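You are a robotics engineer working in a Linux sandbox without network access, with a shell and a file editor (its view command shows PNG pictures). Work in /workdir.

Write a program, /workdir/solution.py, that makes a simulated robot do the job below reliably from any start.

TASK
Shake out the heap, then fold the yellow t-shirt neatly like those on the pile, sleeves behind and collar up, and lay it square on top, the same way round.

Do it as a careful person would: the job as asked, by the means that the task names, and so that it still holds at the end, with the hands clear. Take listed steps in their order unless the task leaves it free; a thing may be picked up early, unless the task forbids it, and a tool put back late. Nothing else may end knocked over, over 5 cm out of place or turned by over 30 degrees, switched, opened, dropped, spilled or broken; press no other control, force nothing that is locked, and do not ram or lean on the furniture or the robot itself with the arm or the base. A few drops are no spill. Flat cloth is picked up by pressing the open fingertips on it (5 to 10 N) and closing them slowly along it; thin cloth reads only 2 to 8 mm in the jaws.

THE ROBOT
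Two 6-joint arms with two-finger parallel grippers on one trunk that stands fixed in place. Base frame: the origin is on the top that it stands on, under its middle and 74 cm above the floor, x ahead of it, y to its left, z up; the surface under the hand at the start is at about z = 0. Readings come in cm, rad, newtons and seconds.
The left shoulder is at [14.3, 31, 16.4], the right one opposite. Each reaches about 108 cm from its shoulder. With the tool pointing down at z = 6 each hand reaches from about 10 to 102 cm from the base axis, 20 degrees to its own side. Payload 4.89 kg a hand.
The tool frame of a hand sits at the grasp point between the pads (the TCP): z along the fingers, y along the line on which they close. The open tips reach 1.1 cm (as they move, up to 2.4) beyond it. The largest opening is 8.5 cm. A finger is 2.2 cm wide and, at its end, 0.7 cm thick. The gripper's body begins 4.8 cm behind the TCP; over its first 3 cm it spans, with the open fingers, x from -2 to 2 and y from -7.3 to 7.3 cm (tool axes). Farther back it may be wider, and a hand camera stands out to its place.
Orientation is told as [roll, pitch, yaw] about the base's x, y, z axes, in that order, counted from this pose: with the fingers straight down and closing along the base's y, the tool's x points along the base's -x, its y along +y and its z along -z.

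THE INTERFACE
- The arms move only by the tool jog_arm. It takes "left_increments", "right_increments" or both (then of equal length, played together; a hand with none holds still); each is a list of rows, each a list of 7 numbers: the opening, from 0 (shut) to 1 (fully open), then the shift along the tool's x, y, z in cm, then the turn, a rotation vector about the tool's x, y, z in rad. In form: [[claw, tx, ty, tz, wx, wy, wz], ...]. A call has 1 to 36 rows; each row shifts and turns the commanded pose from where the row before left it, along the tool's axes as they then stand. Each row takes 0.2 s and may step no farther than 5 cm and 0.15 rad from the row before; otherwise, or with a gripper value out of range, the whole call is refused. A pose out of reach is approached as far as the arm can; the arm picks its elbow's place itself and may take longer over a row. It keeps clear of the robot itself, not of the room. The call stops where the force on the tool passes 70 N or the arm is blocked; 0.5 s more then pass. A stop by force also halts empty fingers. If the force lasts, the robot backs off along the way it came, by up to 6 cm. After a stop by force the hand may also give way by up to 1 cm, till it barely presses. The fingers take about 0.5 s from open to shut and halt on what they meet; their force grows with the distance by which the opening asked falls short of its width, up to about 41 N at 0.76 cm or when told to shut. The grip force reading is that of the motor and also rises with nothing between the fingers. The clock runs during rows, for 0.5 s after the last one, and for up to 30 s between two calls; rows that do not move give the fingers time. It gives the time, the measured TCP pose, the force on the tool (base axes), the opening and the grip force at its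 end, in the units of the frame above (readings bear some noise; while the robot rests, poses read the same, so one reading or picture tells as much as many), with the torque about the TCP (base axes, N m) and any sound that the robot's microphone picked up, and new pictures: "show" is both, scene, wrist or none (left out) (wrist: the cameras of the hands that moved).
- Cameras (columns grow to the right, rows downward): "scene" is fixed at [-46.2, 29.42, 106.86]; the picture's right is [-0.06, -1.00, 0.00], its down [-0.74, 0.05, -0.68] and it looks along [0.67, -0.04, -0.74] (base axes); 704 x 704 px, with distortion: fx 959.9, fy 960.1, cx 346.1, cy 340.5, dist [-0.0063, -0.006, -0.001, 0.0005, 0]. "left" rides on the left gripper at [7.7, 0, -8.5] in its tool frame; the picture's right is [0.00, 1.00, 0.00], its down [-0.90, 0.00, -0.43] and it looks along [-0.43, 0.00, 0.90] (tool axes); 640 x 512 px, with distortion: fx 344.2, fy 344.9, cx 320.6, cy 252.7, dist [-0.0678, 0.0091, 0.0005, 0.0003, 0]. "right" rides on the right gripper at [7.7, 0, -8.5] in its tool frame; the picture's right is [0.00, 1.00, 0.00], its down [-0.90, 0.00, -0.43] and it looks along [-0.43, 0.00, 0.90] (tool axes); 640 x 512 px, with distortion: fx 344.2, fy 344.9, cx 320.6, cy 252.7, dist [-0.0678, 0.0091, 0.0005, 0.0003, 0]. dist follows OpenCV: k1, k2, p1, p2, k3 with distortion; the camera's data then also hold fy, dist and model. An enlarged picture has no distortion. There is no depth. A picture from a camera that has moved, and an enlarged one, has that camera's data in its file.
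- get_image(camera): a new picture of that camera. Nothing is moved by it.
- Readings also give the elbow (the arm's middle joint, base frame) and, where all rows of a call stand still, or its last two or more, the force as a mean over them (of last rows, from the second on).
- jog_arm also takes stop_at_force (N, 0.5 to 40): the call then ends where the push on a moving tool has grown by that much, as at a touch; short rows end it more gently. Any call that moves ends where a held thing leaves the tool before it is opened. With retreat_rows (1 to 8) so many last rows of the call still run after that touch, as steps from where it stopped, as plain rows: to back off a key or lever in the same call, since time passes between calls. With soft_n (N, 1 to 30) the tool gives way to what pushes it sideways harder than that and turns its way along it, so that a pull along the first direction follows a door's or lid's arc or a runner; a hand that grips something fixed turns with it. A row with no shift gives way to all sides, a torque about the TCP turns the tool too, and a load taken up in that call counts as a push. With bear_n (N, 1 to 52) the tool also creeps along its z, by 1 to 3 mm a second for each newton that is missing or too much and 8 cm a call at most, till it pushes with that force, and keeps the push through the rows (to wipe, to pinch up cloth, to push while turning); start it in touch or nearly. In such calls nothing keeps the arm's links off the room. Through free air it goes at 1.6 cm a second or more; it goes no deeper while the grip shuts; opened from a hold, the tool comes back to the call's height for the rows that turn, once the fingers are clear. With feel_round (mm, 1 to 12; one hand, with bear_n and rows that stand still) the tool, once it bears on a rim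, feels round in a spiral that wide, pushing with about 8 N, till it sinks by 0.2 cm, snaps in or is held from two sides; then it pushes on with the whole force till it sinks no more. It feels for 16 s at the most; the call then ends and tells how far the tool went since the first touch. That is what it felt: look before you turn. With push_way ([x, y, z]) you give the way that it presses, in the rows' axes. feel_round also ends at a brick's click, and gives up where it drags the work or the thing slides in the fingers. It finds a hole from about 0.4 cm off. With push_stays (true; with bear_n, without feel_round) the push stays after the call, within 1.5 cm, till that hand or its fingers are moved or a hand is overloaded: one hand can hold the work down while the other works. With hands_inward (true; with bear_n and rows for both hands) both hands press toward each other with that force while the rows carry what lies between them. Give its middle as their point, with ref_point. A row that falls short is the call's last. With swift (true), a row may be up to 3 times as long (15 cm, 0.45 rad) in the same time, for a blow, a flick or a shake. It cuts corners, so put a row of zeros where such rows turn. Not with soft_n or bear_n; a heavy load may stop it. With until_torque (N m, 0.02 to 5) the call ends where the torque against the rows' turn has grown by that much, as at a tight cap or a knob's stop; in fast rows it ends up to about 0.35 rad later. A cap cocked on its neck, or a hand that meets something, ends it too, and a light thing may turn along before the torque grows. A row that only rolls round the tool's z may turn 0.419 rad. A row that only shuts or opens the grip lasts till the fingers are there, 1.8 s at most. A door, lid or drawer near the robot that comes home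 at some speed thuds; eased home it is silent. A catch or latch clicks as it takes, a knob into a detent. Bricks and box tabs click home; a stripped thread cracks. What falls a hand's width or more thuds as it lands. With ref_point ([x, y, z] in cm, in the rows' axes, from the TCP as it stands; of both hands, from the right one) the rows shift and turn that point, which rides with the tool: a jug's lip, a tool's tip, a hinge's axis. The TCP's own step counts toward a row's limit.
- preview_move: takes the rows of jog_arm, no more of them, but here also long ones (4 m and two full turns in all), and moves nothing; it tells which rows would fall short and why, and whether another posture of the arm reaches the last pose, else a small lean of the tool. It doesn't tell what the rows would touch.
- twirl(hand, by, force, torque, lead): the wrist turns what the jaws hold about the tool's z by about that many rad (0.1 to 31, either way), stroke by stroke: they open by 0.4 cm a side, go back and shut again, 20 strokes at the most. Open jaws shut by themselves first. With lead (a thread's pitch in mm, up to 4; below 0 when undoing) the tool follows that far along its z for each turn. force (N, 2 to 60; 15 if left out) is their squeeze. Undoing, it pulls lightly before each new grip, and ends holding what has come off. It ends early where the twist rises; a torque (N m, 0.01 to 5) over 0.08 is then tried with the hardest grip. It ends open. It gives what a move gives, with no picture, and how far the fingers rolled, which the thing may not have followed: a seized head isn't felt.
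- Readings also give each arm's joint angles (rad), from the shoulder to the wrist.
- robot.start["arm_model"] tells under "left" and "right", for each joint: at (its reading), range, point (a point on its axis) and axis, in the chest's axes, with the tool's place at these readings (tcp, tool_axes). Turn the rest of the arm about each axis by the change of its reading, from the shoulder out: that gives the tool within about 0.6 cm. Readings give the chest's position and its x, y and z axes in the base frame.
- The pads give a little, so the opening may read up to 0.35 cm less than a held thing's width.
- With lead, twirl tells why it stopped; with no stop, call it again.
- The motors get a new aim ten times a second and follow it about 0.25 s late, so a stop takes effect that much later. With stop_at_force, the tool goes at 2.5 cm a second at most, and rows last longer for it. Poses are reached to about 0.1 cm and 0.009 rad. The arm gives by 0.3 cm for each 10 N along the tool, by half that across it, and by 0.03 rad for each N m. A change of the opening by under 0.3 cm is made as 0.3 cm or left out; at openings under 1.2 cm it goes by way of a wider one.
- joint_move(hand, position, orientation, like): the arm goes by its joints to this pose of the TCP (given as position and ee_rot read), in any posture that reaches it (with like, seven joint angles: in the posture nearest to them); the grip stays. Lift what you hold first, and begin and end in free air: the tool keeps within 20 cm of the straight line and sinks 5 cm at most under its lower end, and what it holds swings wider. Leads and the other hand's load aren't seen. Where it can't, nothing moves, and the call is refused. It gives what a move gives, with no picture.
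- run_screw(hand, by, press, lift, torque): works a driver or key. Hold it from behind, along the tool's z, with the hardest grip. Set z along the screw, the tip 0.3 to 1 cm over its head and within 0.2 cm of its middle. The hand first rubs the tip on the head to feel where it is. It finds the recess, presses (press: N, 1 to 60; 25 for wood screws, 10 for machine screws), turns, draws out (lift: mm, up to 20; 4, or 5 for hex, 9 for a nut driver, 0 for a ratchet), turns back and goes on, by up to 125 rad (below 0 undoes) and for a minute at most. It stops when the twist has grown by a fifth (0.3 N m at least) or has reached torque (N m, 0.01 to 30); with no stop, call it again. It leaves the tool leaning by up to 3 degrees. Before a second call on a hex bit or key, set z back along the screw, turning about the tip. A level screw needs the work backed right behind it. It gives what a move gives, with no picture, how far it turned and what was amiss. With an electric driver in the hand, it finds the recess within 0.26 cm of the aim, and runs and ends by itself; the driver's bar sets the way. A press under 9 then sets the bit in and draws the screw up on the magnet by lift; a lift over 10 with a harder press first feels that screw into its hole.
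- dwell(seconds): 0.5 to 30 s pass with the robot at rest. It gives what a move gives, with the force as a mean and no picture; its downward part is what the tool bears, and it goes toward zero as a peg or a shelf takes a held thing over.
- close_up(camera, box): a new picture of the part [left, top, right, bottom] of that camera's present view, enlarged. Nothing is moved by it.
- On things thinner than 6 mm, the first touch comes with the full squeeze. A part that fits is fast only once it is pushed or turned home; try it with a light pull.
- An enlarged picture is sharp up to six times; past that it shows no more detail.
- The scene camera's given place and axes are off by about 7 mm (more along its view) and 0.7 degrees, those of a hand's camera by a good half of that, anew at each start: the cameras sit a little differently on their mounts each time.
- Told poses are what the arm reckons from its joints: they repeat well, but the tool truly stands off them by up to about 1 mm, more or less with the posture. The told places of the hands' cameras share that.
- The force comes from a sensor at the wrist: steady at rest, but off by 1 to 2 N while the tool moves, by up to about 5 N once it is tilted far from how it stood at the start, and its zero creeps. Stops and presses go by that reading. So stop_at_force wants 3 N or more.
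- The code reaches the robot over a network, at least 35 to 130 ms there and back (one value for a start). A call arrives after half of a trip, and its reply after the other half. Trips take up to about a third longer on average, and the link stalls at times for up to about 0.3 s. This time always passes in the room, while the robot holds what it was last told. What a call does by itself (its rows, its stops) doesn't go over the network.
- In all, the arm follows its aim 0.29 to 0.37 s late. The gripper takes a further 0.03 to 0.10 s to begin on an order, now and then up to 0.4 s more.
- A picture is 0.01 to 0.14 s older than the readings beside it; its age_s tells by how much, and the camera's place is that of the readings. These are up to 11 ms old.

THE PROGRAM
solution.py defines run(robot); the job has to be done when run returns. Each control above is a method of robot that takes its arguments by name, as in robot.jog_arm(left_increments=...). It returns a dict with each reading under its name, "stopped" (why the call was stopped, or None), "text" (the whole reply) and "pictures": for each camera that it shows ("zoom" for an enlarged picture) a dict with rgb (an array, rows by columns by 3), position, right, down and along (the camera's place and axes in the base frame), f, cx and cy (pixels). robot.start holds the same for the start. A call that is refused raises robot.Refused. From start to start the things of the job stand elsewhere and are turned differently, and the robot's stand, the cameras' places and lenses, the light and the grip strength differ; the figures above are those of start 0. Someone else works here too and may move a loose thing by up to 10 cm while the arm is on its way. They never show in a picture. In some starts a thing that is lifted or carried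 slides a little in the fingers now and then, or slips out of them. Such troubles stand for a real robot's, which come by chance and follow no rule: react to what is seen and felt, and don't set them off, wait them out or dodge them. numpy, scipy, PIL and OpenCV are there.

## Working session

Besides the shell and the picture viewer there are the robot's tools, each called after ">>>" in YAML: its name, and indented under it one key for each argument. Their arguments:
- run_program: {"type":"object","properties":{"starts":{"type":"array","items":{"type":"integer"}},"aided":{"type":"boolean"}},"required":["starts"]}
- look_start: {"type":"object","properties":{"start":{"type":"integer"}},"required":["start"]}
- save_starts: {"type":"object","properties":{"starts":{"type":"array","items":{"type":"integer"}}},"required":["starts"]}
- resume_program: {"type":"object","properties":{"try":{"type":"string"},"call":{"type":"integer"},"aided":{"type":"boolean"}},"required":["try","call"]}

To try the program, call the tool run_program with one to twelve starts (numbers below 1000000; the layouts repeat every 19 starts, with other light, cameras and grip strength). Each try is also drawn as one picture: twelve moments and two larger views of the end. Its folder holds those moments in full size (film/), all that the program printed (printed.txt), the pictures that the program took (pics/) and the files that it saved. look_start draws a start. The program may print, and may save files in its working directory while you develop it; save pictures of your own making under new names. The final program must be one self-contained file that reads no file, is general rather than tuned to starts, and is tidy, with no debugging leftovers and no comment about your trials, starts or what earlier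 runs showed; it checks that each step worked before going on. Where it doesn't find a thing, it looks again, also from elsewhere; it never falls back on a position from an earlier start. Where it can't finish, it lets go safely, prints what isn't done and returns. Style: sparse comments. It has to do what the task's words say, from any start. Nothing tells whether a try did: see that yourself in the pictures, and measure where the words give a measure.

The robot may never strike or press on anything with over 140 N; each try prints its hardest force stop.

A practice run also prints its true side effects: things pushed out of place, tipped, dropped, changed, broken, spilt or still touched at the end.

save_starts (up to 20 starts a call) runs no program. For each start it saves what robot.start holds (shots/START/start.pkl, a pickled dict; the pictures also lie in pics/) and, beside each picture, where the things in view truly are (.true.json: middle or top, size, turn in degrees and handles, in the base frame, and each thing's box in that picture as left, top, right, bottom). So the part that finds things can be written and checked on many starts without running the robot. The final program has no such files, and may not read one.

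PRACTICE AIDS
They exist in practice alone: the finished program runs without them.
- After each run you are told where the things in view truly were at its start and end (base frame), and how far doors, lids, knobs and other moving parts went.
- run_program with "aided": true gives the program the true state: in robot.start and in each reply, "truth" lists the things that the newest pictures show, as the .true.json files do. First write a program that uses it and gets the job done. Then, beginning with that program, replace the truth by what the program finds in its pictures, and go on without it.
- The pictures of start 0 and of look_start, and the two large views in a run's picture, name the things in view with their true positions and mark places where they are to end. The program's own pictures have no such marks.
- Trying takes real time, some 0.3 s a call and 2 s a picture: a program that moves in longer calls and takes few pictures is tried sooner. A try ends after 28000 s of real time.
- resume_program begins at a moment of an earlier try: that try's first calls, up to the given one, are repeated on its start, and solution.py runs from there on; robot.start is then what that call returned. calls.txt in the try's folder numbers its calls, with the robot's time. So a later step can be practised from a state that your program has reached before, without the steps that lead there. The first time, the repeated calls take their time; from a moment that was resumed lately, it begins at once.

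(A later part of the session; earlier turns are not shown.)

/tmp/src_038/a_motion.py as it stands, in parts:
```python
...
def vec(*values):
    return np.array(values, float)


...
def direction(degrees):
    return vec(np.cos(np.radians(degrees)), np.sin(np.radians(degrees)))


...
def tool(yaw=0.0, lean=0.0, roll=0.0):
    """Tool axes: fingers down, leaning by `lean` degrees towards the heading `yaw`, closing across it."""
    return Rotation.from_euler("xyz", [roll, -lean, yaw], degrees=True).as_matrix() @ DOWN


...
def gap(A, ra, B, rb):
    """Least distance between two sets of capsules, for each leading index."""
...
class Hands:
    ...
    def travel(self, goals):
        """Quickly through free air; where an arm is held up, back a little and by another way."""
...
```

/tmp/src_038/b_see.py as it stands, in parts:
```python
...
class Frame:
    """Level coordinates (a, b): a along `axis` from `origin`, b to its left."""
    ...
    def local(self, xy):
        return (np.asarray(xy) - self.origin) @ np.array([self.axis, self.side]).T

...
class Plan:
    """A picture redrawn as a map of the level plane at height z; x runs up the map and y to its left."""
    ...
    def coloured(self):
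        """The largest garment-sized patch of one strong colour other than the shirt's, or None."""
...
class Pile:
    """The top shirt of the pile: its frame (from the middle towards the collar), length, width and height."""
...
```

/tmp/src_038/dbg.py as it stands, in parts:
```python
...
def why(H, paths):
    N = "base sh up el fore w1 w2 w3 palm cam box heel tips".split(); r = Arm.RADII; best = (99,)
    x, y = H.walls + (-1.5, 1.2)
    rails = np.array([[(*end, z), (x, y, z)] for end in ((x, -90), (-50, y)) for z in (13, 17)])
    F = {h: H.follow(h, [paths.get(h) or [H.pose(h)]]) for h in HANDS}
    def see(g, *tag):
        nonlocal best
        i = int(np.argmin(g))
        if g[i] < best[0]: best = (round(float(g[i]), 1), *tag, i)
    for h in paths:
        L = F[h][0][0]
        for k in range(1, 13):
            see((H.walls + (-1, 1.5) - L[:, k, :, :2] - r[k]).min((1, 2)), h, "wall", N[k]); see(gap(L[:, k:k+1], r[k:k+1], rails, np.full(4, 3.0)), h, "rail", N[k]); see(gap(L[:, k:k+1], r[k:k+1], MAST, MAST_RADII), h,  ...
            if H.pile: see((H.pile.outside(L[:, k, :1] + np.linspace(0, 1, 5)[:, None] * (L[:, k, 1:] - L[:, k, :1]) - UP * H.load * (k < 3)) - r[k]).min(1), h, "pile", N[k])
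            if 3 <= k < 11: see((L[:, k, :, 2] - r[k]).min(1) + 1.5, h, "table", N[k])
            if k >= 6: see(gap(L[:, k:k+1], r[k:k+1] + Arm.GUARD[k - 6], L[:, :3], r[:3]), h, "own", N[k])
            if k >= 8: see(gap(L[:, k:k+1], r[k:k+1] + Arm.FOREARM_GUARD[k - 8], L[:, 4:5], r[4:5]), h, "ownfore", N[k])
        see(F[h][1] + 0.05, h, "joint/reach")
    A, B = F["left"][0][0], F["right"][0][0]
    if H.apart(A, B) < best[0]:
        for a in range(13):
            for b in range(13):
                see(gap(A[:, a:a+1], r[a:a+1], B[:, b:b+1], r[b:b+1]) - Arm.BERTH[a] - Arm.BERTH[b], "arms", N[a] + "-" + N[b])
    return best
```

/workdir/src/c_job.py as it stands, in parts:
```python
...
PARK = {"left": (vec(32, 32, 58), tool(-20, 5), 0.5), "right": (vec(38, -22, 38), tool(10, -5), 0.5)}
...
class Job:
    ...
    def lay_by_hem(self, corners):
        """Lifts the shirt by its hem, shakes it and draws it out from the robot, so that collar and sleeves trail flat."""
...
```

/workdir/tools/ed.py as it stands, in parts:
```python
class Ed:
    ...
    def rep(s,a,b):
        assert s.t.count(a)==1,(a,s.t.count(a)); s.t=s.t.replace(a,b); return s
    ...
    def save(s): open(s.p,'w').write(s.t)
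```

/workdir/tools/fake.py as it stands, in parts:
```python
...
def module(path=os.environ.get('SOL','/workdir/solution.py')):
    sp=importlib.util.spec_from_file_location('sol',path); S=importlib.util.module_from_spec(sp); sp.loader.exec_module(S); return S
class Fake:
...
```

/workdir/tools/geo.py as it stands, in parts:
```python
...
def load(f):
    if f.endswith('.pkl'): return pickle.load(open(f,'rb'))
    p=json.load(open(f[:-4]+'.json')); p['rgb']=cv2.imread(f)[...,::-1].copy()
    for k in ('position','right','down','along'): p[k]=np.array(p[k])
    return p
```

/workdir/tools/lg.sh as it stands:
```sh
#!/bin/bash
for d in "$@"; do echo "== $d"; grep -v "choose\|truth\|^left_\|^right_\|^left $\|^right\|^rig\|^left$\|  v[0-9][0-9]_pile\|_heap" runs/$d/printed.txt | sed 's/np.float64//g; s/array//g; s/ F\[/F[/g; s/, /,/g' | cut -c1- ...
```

View /workdir/view/looks.png

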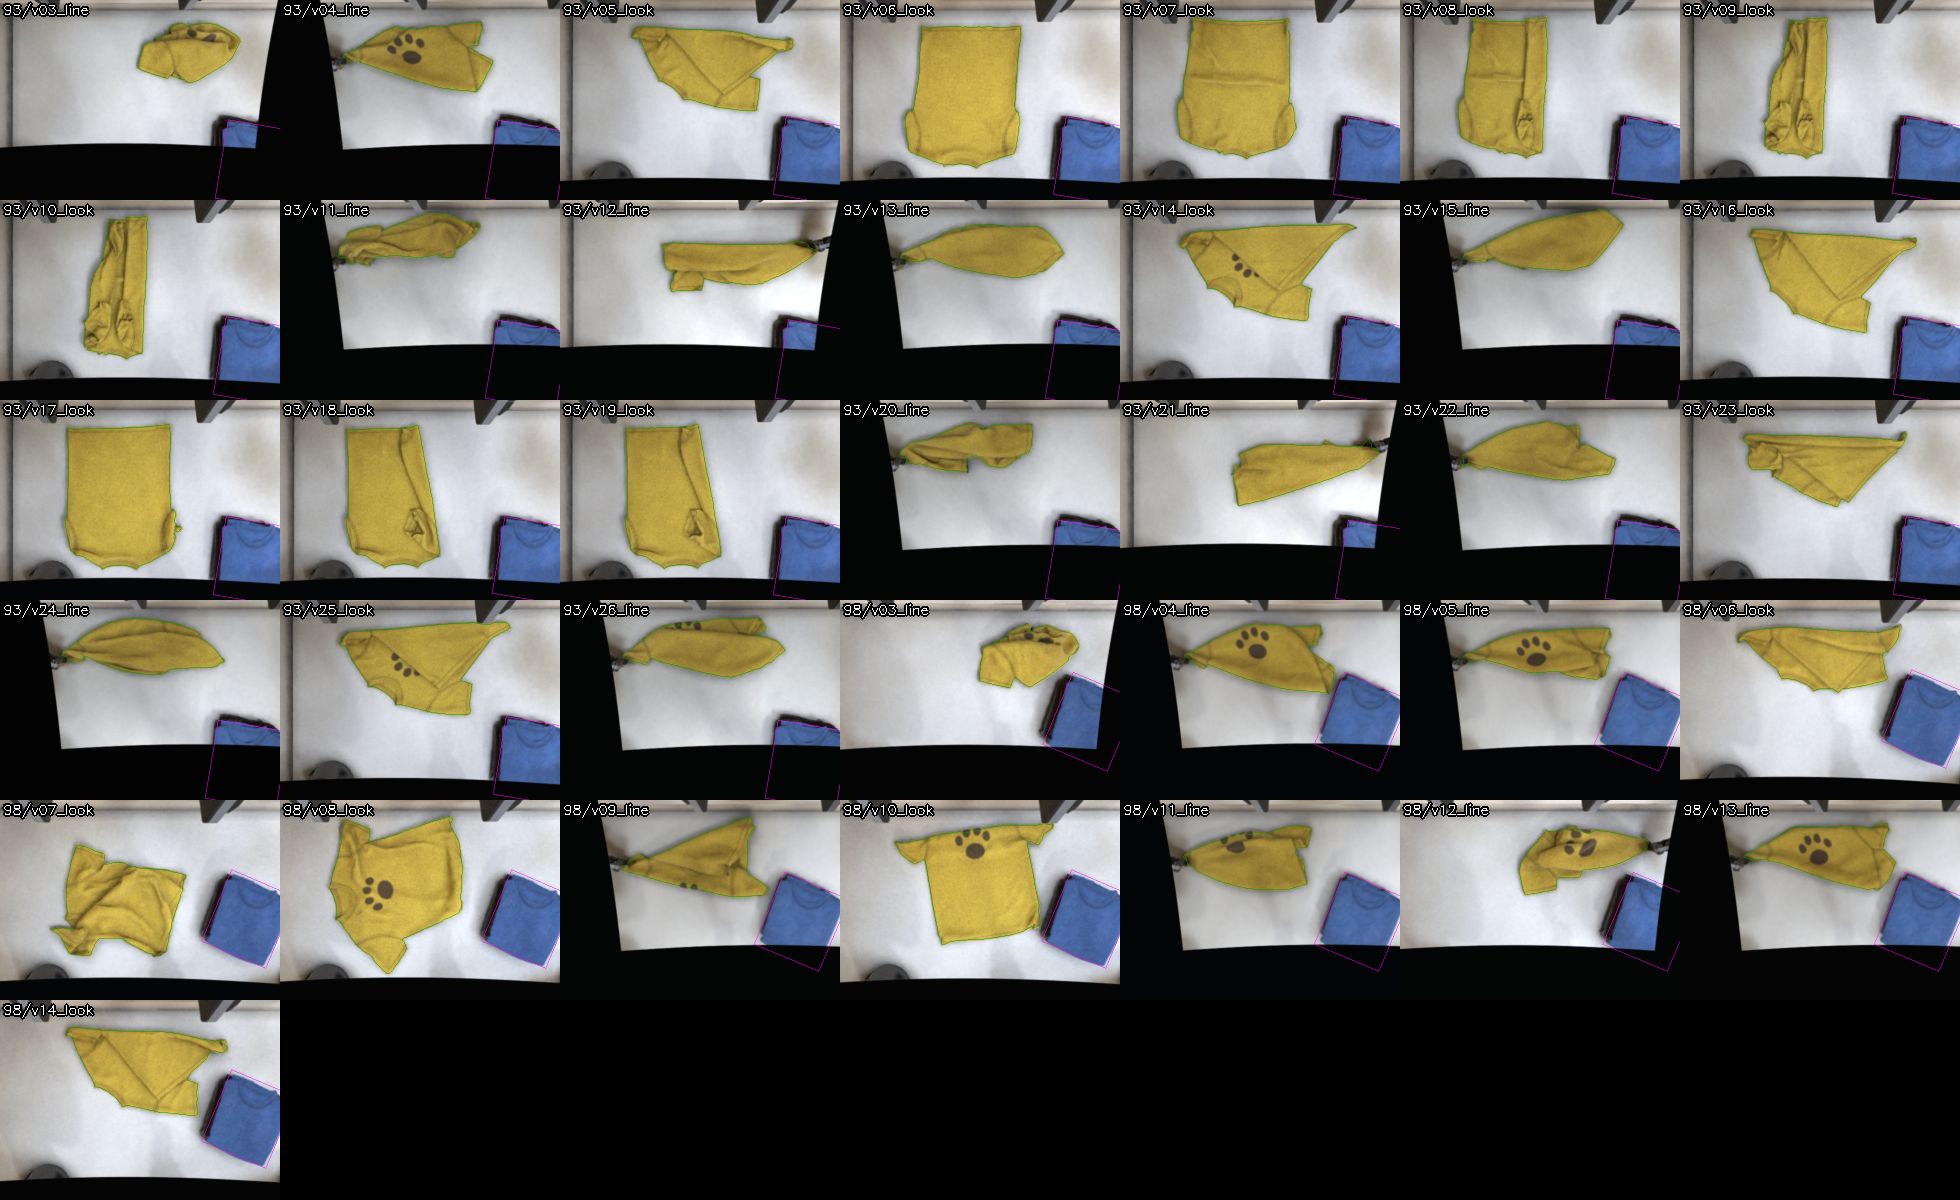

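```bash
cd /workdir; cat > /tmp/box.py <<'E'
import sys,glob,pickle,re,json; sys.path.insert(0,'/workdir/tools')
from fake import *
S=module(); np.set_printoptions(precision=1,suppress=True,linewidth=200)
first=True
for r in (77,79,80,82,83,84,85,86,87):
    fs=sorted(glob.glob(f'/workdir/runs/035_start{r}/v*_end.pkl'))
    if not fs: continue
    T={t['name']:t for t in pickle.load(open(fs[0],'rb'))['truth']}
    y=T['yellow t-shirt']; b=T.get('folded blue t-shirt')
    if first: print(y,b,sep='\n'); first=False
    if not b:
        b=[t for f in sorted(glob.glob(f'/workdir/runs/035_start{r}/v*_pile.pkl')) for t in pickle.load(open(f,'rb'))['truth'] if t['name']=='folded blue t-shirt'][-1]
    F=S.Frame(b['centre'][:2],S.direction(b['yaw']+90))
    c=F.local(np.array(y['corners'])[:,:2]); 
    txt=open(f'/workdir/runs/035_start{r}/printed.txt').read()
    print(r,'size',y.get('size'),b.get('size'),'box',c.tolist() and c.round(1).tolist(),'neck',F.local(y['neck'][:2]),re.findall(r'left\) (\[\[.*\]\])',txt)[0], re.findall(r'^pile (.*)',txt,re.M)[-1])
E
python /tmp/box.py
```

```text
{'name': 'yellow t-shirt', 'centre': [16.7, -18.0, 7.8], 'corners': [[5.6, -9.4, 8.6], [6.6, -27.6, 8.0], [29.2, -26.7, 7.2], [29.3, -9.1, 8.8]], 'top_z': 10.5, 'own_corners': [[27.0, -13.6, 6.6], [27.1, -20.9, 7.5], [22.4, -26.6, 7.7], [17.1, -7.8, 6.4]], 'lies_open': 0.27, 'neck': [29.9, -16.3, 6.5]}
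{'name': 'folded blue t-shirt', 'centre': [18.0, -17.6, 5.2], 'size': [21.5, 24.4, 2.1], 'yaw': -82.0, 'tilt': 0, 'foot_top_z': [4.1, 6.2]}
77 size None [21.5, 24.4, 2.1] box [[-11.1, 9.8], [-12.7, -8.3], [9.8, -10.6], [12.4, 6.8]] neck [12.  -0.4] [[-1.3, -0.1], [1.0, -0.6]] [ 17.7 -17.8] 8.3 [23.8 21.4  7. ]
79 size None [21.5, 24.4, 2.1] box [[-10.6, -9.4], [12.2, -10.3], [13.0, 11.6], [-9.7, 10.1]] neck [12.9 -1.5] [[1.0, -0.4], [1.1, 0.8]] [ 28.8 -20.4] -22.6 [23.6 21.2  5.1]
80 size None [21.5, 24.4, 2.1] box [[-10.1, 9.0], [-11.2, -8.4], [12.4, -8.9], [12.9, 6.8]] neck [12.3 -3.2] [[0.7, 0.6], [1.3, -1.4]] [ 25.9 -22.2] 11.5 [23.8 21.3  5.5]
82 size None [21.5, 24.4, 2.1] box [[-11.5, -9.3], [10.9, -9.2], [10.8, 9.4], [-9.9, 9.0]] neck [12.6 -1.3] [[0.1, 0.6], [0.9, -0.5]] [ 18.8 -14.7] -0.6 [23.6 21.2  5.7]
83 size None [21.5, 24.4, 2.1] box [[-9.2, -9.0], [10.0, -11.8], [11.3, 7.7], [-11.7, 9.7]] neck [10.8 -0.5] [[-0.6, -0.4], [-0.2, -0.9]] [ 14.3 -22.1] -7.9 [23.5 21.2  6.7]
84 size None [21.5, 24.4, 2.1] box [[-11.7, 9.3], [-11.6, -9.4], [10.8, -10.2], [13.0, 8.1]] neck [12.3  0.8] [[-0.4, -0.3], [1.1, -0.4]] [ 21.9 -19.2] 15.7 [23.7 21.2  6.2]
85 size None [21.5, 24.4, 2.1] box [[-9.9, 7.9], [-8.6, -10.7], [12.9, -9.2], [11.9, 10.0]] neck [12.4  1.9] [[0.6, -0.2], [1.3, -0.5]] [ 14.2 -20.7] -4.2 [23.6 21.1  5.5]
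86 size None [21.5, 24.4, 2.1] box [[-11.1, -10.7], [10.1, -11.8], [11.9, 6.6], [-11.3, 9.3]] neck [12.4 -1.6] [[0.1, -1.5], [1.0, -1.1]] [ 24.8 -23.8] -8.9 [23.6 21.2  6.6]
87 size None [21.5, 24.4, 2.1] box [[-11.8, -9.8], [12.2, -9.4], [11.5, 10.1], [-11.7, 9.5]] neck [13.1 -1.3] [[-0.3, 0.1], [1.5, -0.0]] [ 30.2 -28.1] -6.3 [23.9 21.4  5.9]
```

```bash
cd /workdir; cat > /tmp/hem.py <<'E'
import sys,glob,pickle,os; sys.path.insert(0,'/workdir/tools')
from fake import *
S=module(); os.chdir('/tmp/fk'); S.keep=lambda *a:None; S.note=lambda *a:None
pic=pickle.load(open('/workdir/runs/038_start93/v01_pile.pkl','rb'))
for walls,lane in (((64.2,54.8),18.5),((63.6,54.8),19.3),((64.2,65),18.5),((64.2,65),24),((63.5,75),24)):
  for corners in ({1:(58.8,lane+14),-1:(58.3,lane-18)},{1:(58,lane+17),-1:(58,lane-17)},{1:(61.5,lane+17),-1:(60.5,lane-17)},{1:(52,lane+15),-1:(44,lane-17)}):
    F=Fake(S,17); J=S.Job(F); H=J.hands; H.walls=np.array(walls); H.pile=S.Pile(S.Plan(pic,5.8,H.walls).coloured()); J.lane=lane
    H.travel({"left":(S.vec(42,lane-1,50),S.tool(0,-14),1.0),"right":S.PARK["right"]})
    print(walls,lane,corners)
    try: J.lay_by_hem({k:np.array(v) for k,v in corners.items()})
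    except S.Trouble as t: print('   TROUBLE',t)
E
python - <<'E'
import sys; sys.path.insert(0,'/workdir/tools')
from ed import Ed
d=Ed('dbg.py'); d.rep('''see((H.walls + (-1, 1.5) - L[:, k, :, :2] - r[k]).min((1, 2)), h, "wall", N[k]); see(gap(L[:, k:k+1], r[k:k+1], rails, np.full(4, 3.0)), h, "rail", N[k])''','''w4 = lambda g: np.minimum(g, 4 * g - 1.5); see(w4((H.walls + (-1, 1.5) - L[:, k, :, :2] - r[k]).min((1, 2))), h, "wall", N[k]); see(w4(gap(L[:, k:k+1], r[k:k+1], rails, np.full(4, 3.0))), h, "rail", N[k])'''); d.save()
E
tools/b.sh; python /tmp/hem.py | grep -v choose; grep -h "tight" runs/038_*/printed.txt | sed 's/np.float64//' | sort | uniq -c | sort -k4,4n | head -50
```

```text
(64.2, 54.8) 18.5 {1: (58.8, 32.5), -1: (58.3, 0.5)}
  tight -2.3 (-2.3, 'left', 'rail', 'w1', 3)
   TROUBLE no clear way for the arms
(64.2, 54.8) 18.5 {1: (58, 35.5), -1: (58, 1.5)}
  tight -2.3 (-2.3, 'left', 'rail', 'w1', 3)
   TROUBLE no clear way for the arms
(64.2, 54.8) 18.5 {1: (61.5, 35.5), -1: (60.5, 1.5)}
  tight -1.7 (-1.7, 'left', 'rail', 'w1', 3)
   TROUBLE no clear way for the arms
(64.2, 54.8) 18.5 {1: (52, 33.5), -1: (44, 1.5)}
  tight -2.3 (-2.3, 'left', 'rail', 'w1', 3)
   TROUBLE no clear way for the arms
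(63.6, 54.8) 19.3 {1: (58.8, 33.3), -1: (58.3, 1.3000000000000007)}
  tight -4.1 (-4.1, 'left', 'rail', 'w1', 3)
   TROUBLE no clear way for the arms
(63.6, 54.8) 19.3 {1: (58, 36.3), -1: (58, 2.3000000000000007)}
  tight -4.1 (-4.1, 'left', 'rail', 'w1', 3)
   TROUBLE no clear way for the arms
(63.6, 54.8) 19.3 {1: (61.5, 36.3), -1: (60.5, 2.3000000000000007)}
  tight -3.3 (-3.3, 'left', 'rail', 'w1', 3)
   TROUBLE no clear way for the arms
(63.6, 54.8) 19.3 {1: (52, 34.3), -1: (44, 2.3000000000000007)}
  tight -4.1 (-4.1, 'left', 'rail', 'w1', 3)
   TROUBLE no clear way for the arms
(64.2, 65) 18.5 {1: (58.8, 32.5), -1: (58.3, 0.5)}
(64.2, 65) 18.5 {1: (58, 35.5), -1: (58, 1.5)}
(64.2, 65) 18.5 {1: (61.5, 35.5), -1: (60.5, 1.5)}
(64.2, 65) 18.5 {1: (52, 33.5), -1: (44, 1.5)}
(64.2, 65) 24 {1: (58.8, 38), -1: (58.3, 6)}
  tight -1.2 (-1.2, 'left', 'ownfore', 'cam', 3)
(64.2, 65) 24 {1: (58, 41), -1: (58, 7)}
  tight -1.2 (-1.2, 'left', 'ownfore', 'cam', 3)
(64.2, 65) 24 {1: (61.5, 41), -1: (60.5, 7)}
  tight -0.8 (-0.8, 'left', 'ownfore', 'cam', 3)
(64.2, 65) 24 {1: (52, 39), -1: (44, 7)}
  tight -1.2 (-1.2, 'left', 'ownfore', 'cam', 3)
(63.5, 75) 24 {1: (58.8, 38), -1: (58.3, 6)}
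  tight -1.2 (-1.2, 'left', 'ownfore', 'cam', 3)
(63.5, 75) 24 {1: (58, 41), -1: (58, 7)}
  tight -1.2 (-1.2, 'left', 'ownfore', 'cam', 3)
(63.5, 75) 24 {1: (61.5, 41), -1: (60.5, 7)}
  tight -0.7 (-0.7, 'left', 'ownfore', 'cam', 3)
(63.5, 75) 24 {1: (52, 39), -1: (44, 7)}
  tight -1.2 (-1.2, 'left', 'ownfore', 'cam', 3)
      1   tight travel -0.1 (-0.0, 'left', 'joint/reach', 0)
      1   tight -2.1 (-2.1, 'left', 'joint/reach', 0)
      1   tight 0.5 (0.5, 'left', 'wall', 'el', 3)
      1   tight 0.6 (0.7, 'left', 'joint/reach', 0)
      1   tight 0.9 (0.9, 'arms', 'heel-box', 3)
      1   tight 1.0 (1.0, 'right', 'rail', 'box', 2)
      1   tight travel 1.0 (1.0, 'left', 'wall', 'el', 3)
```

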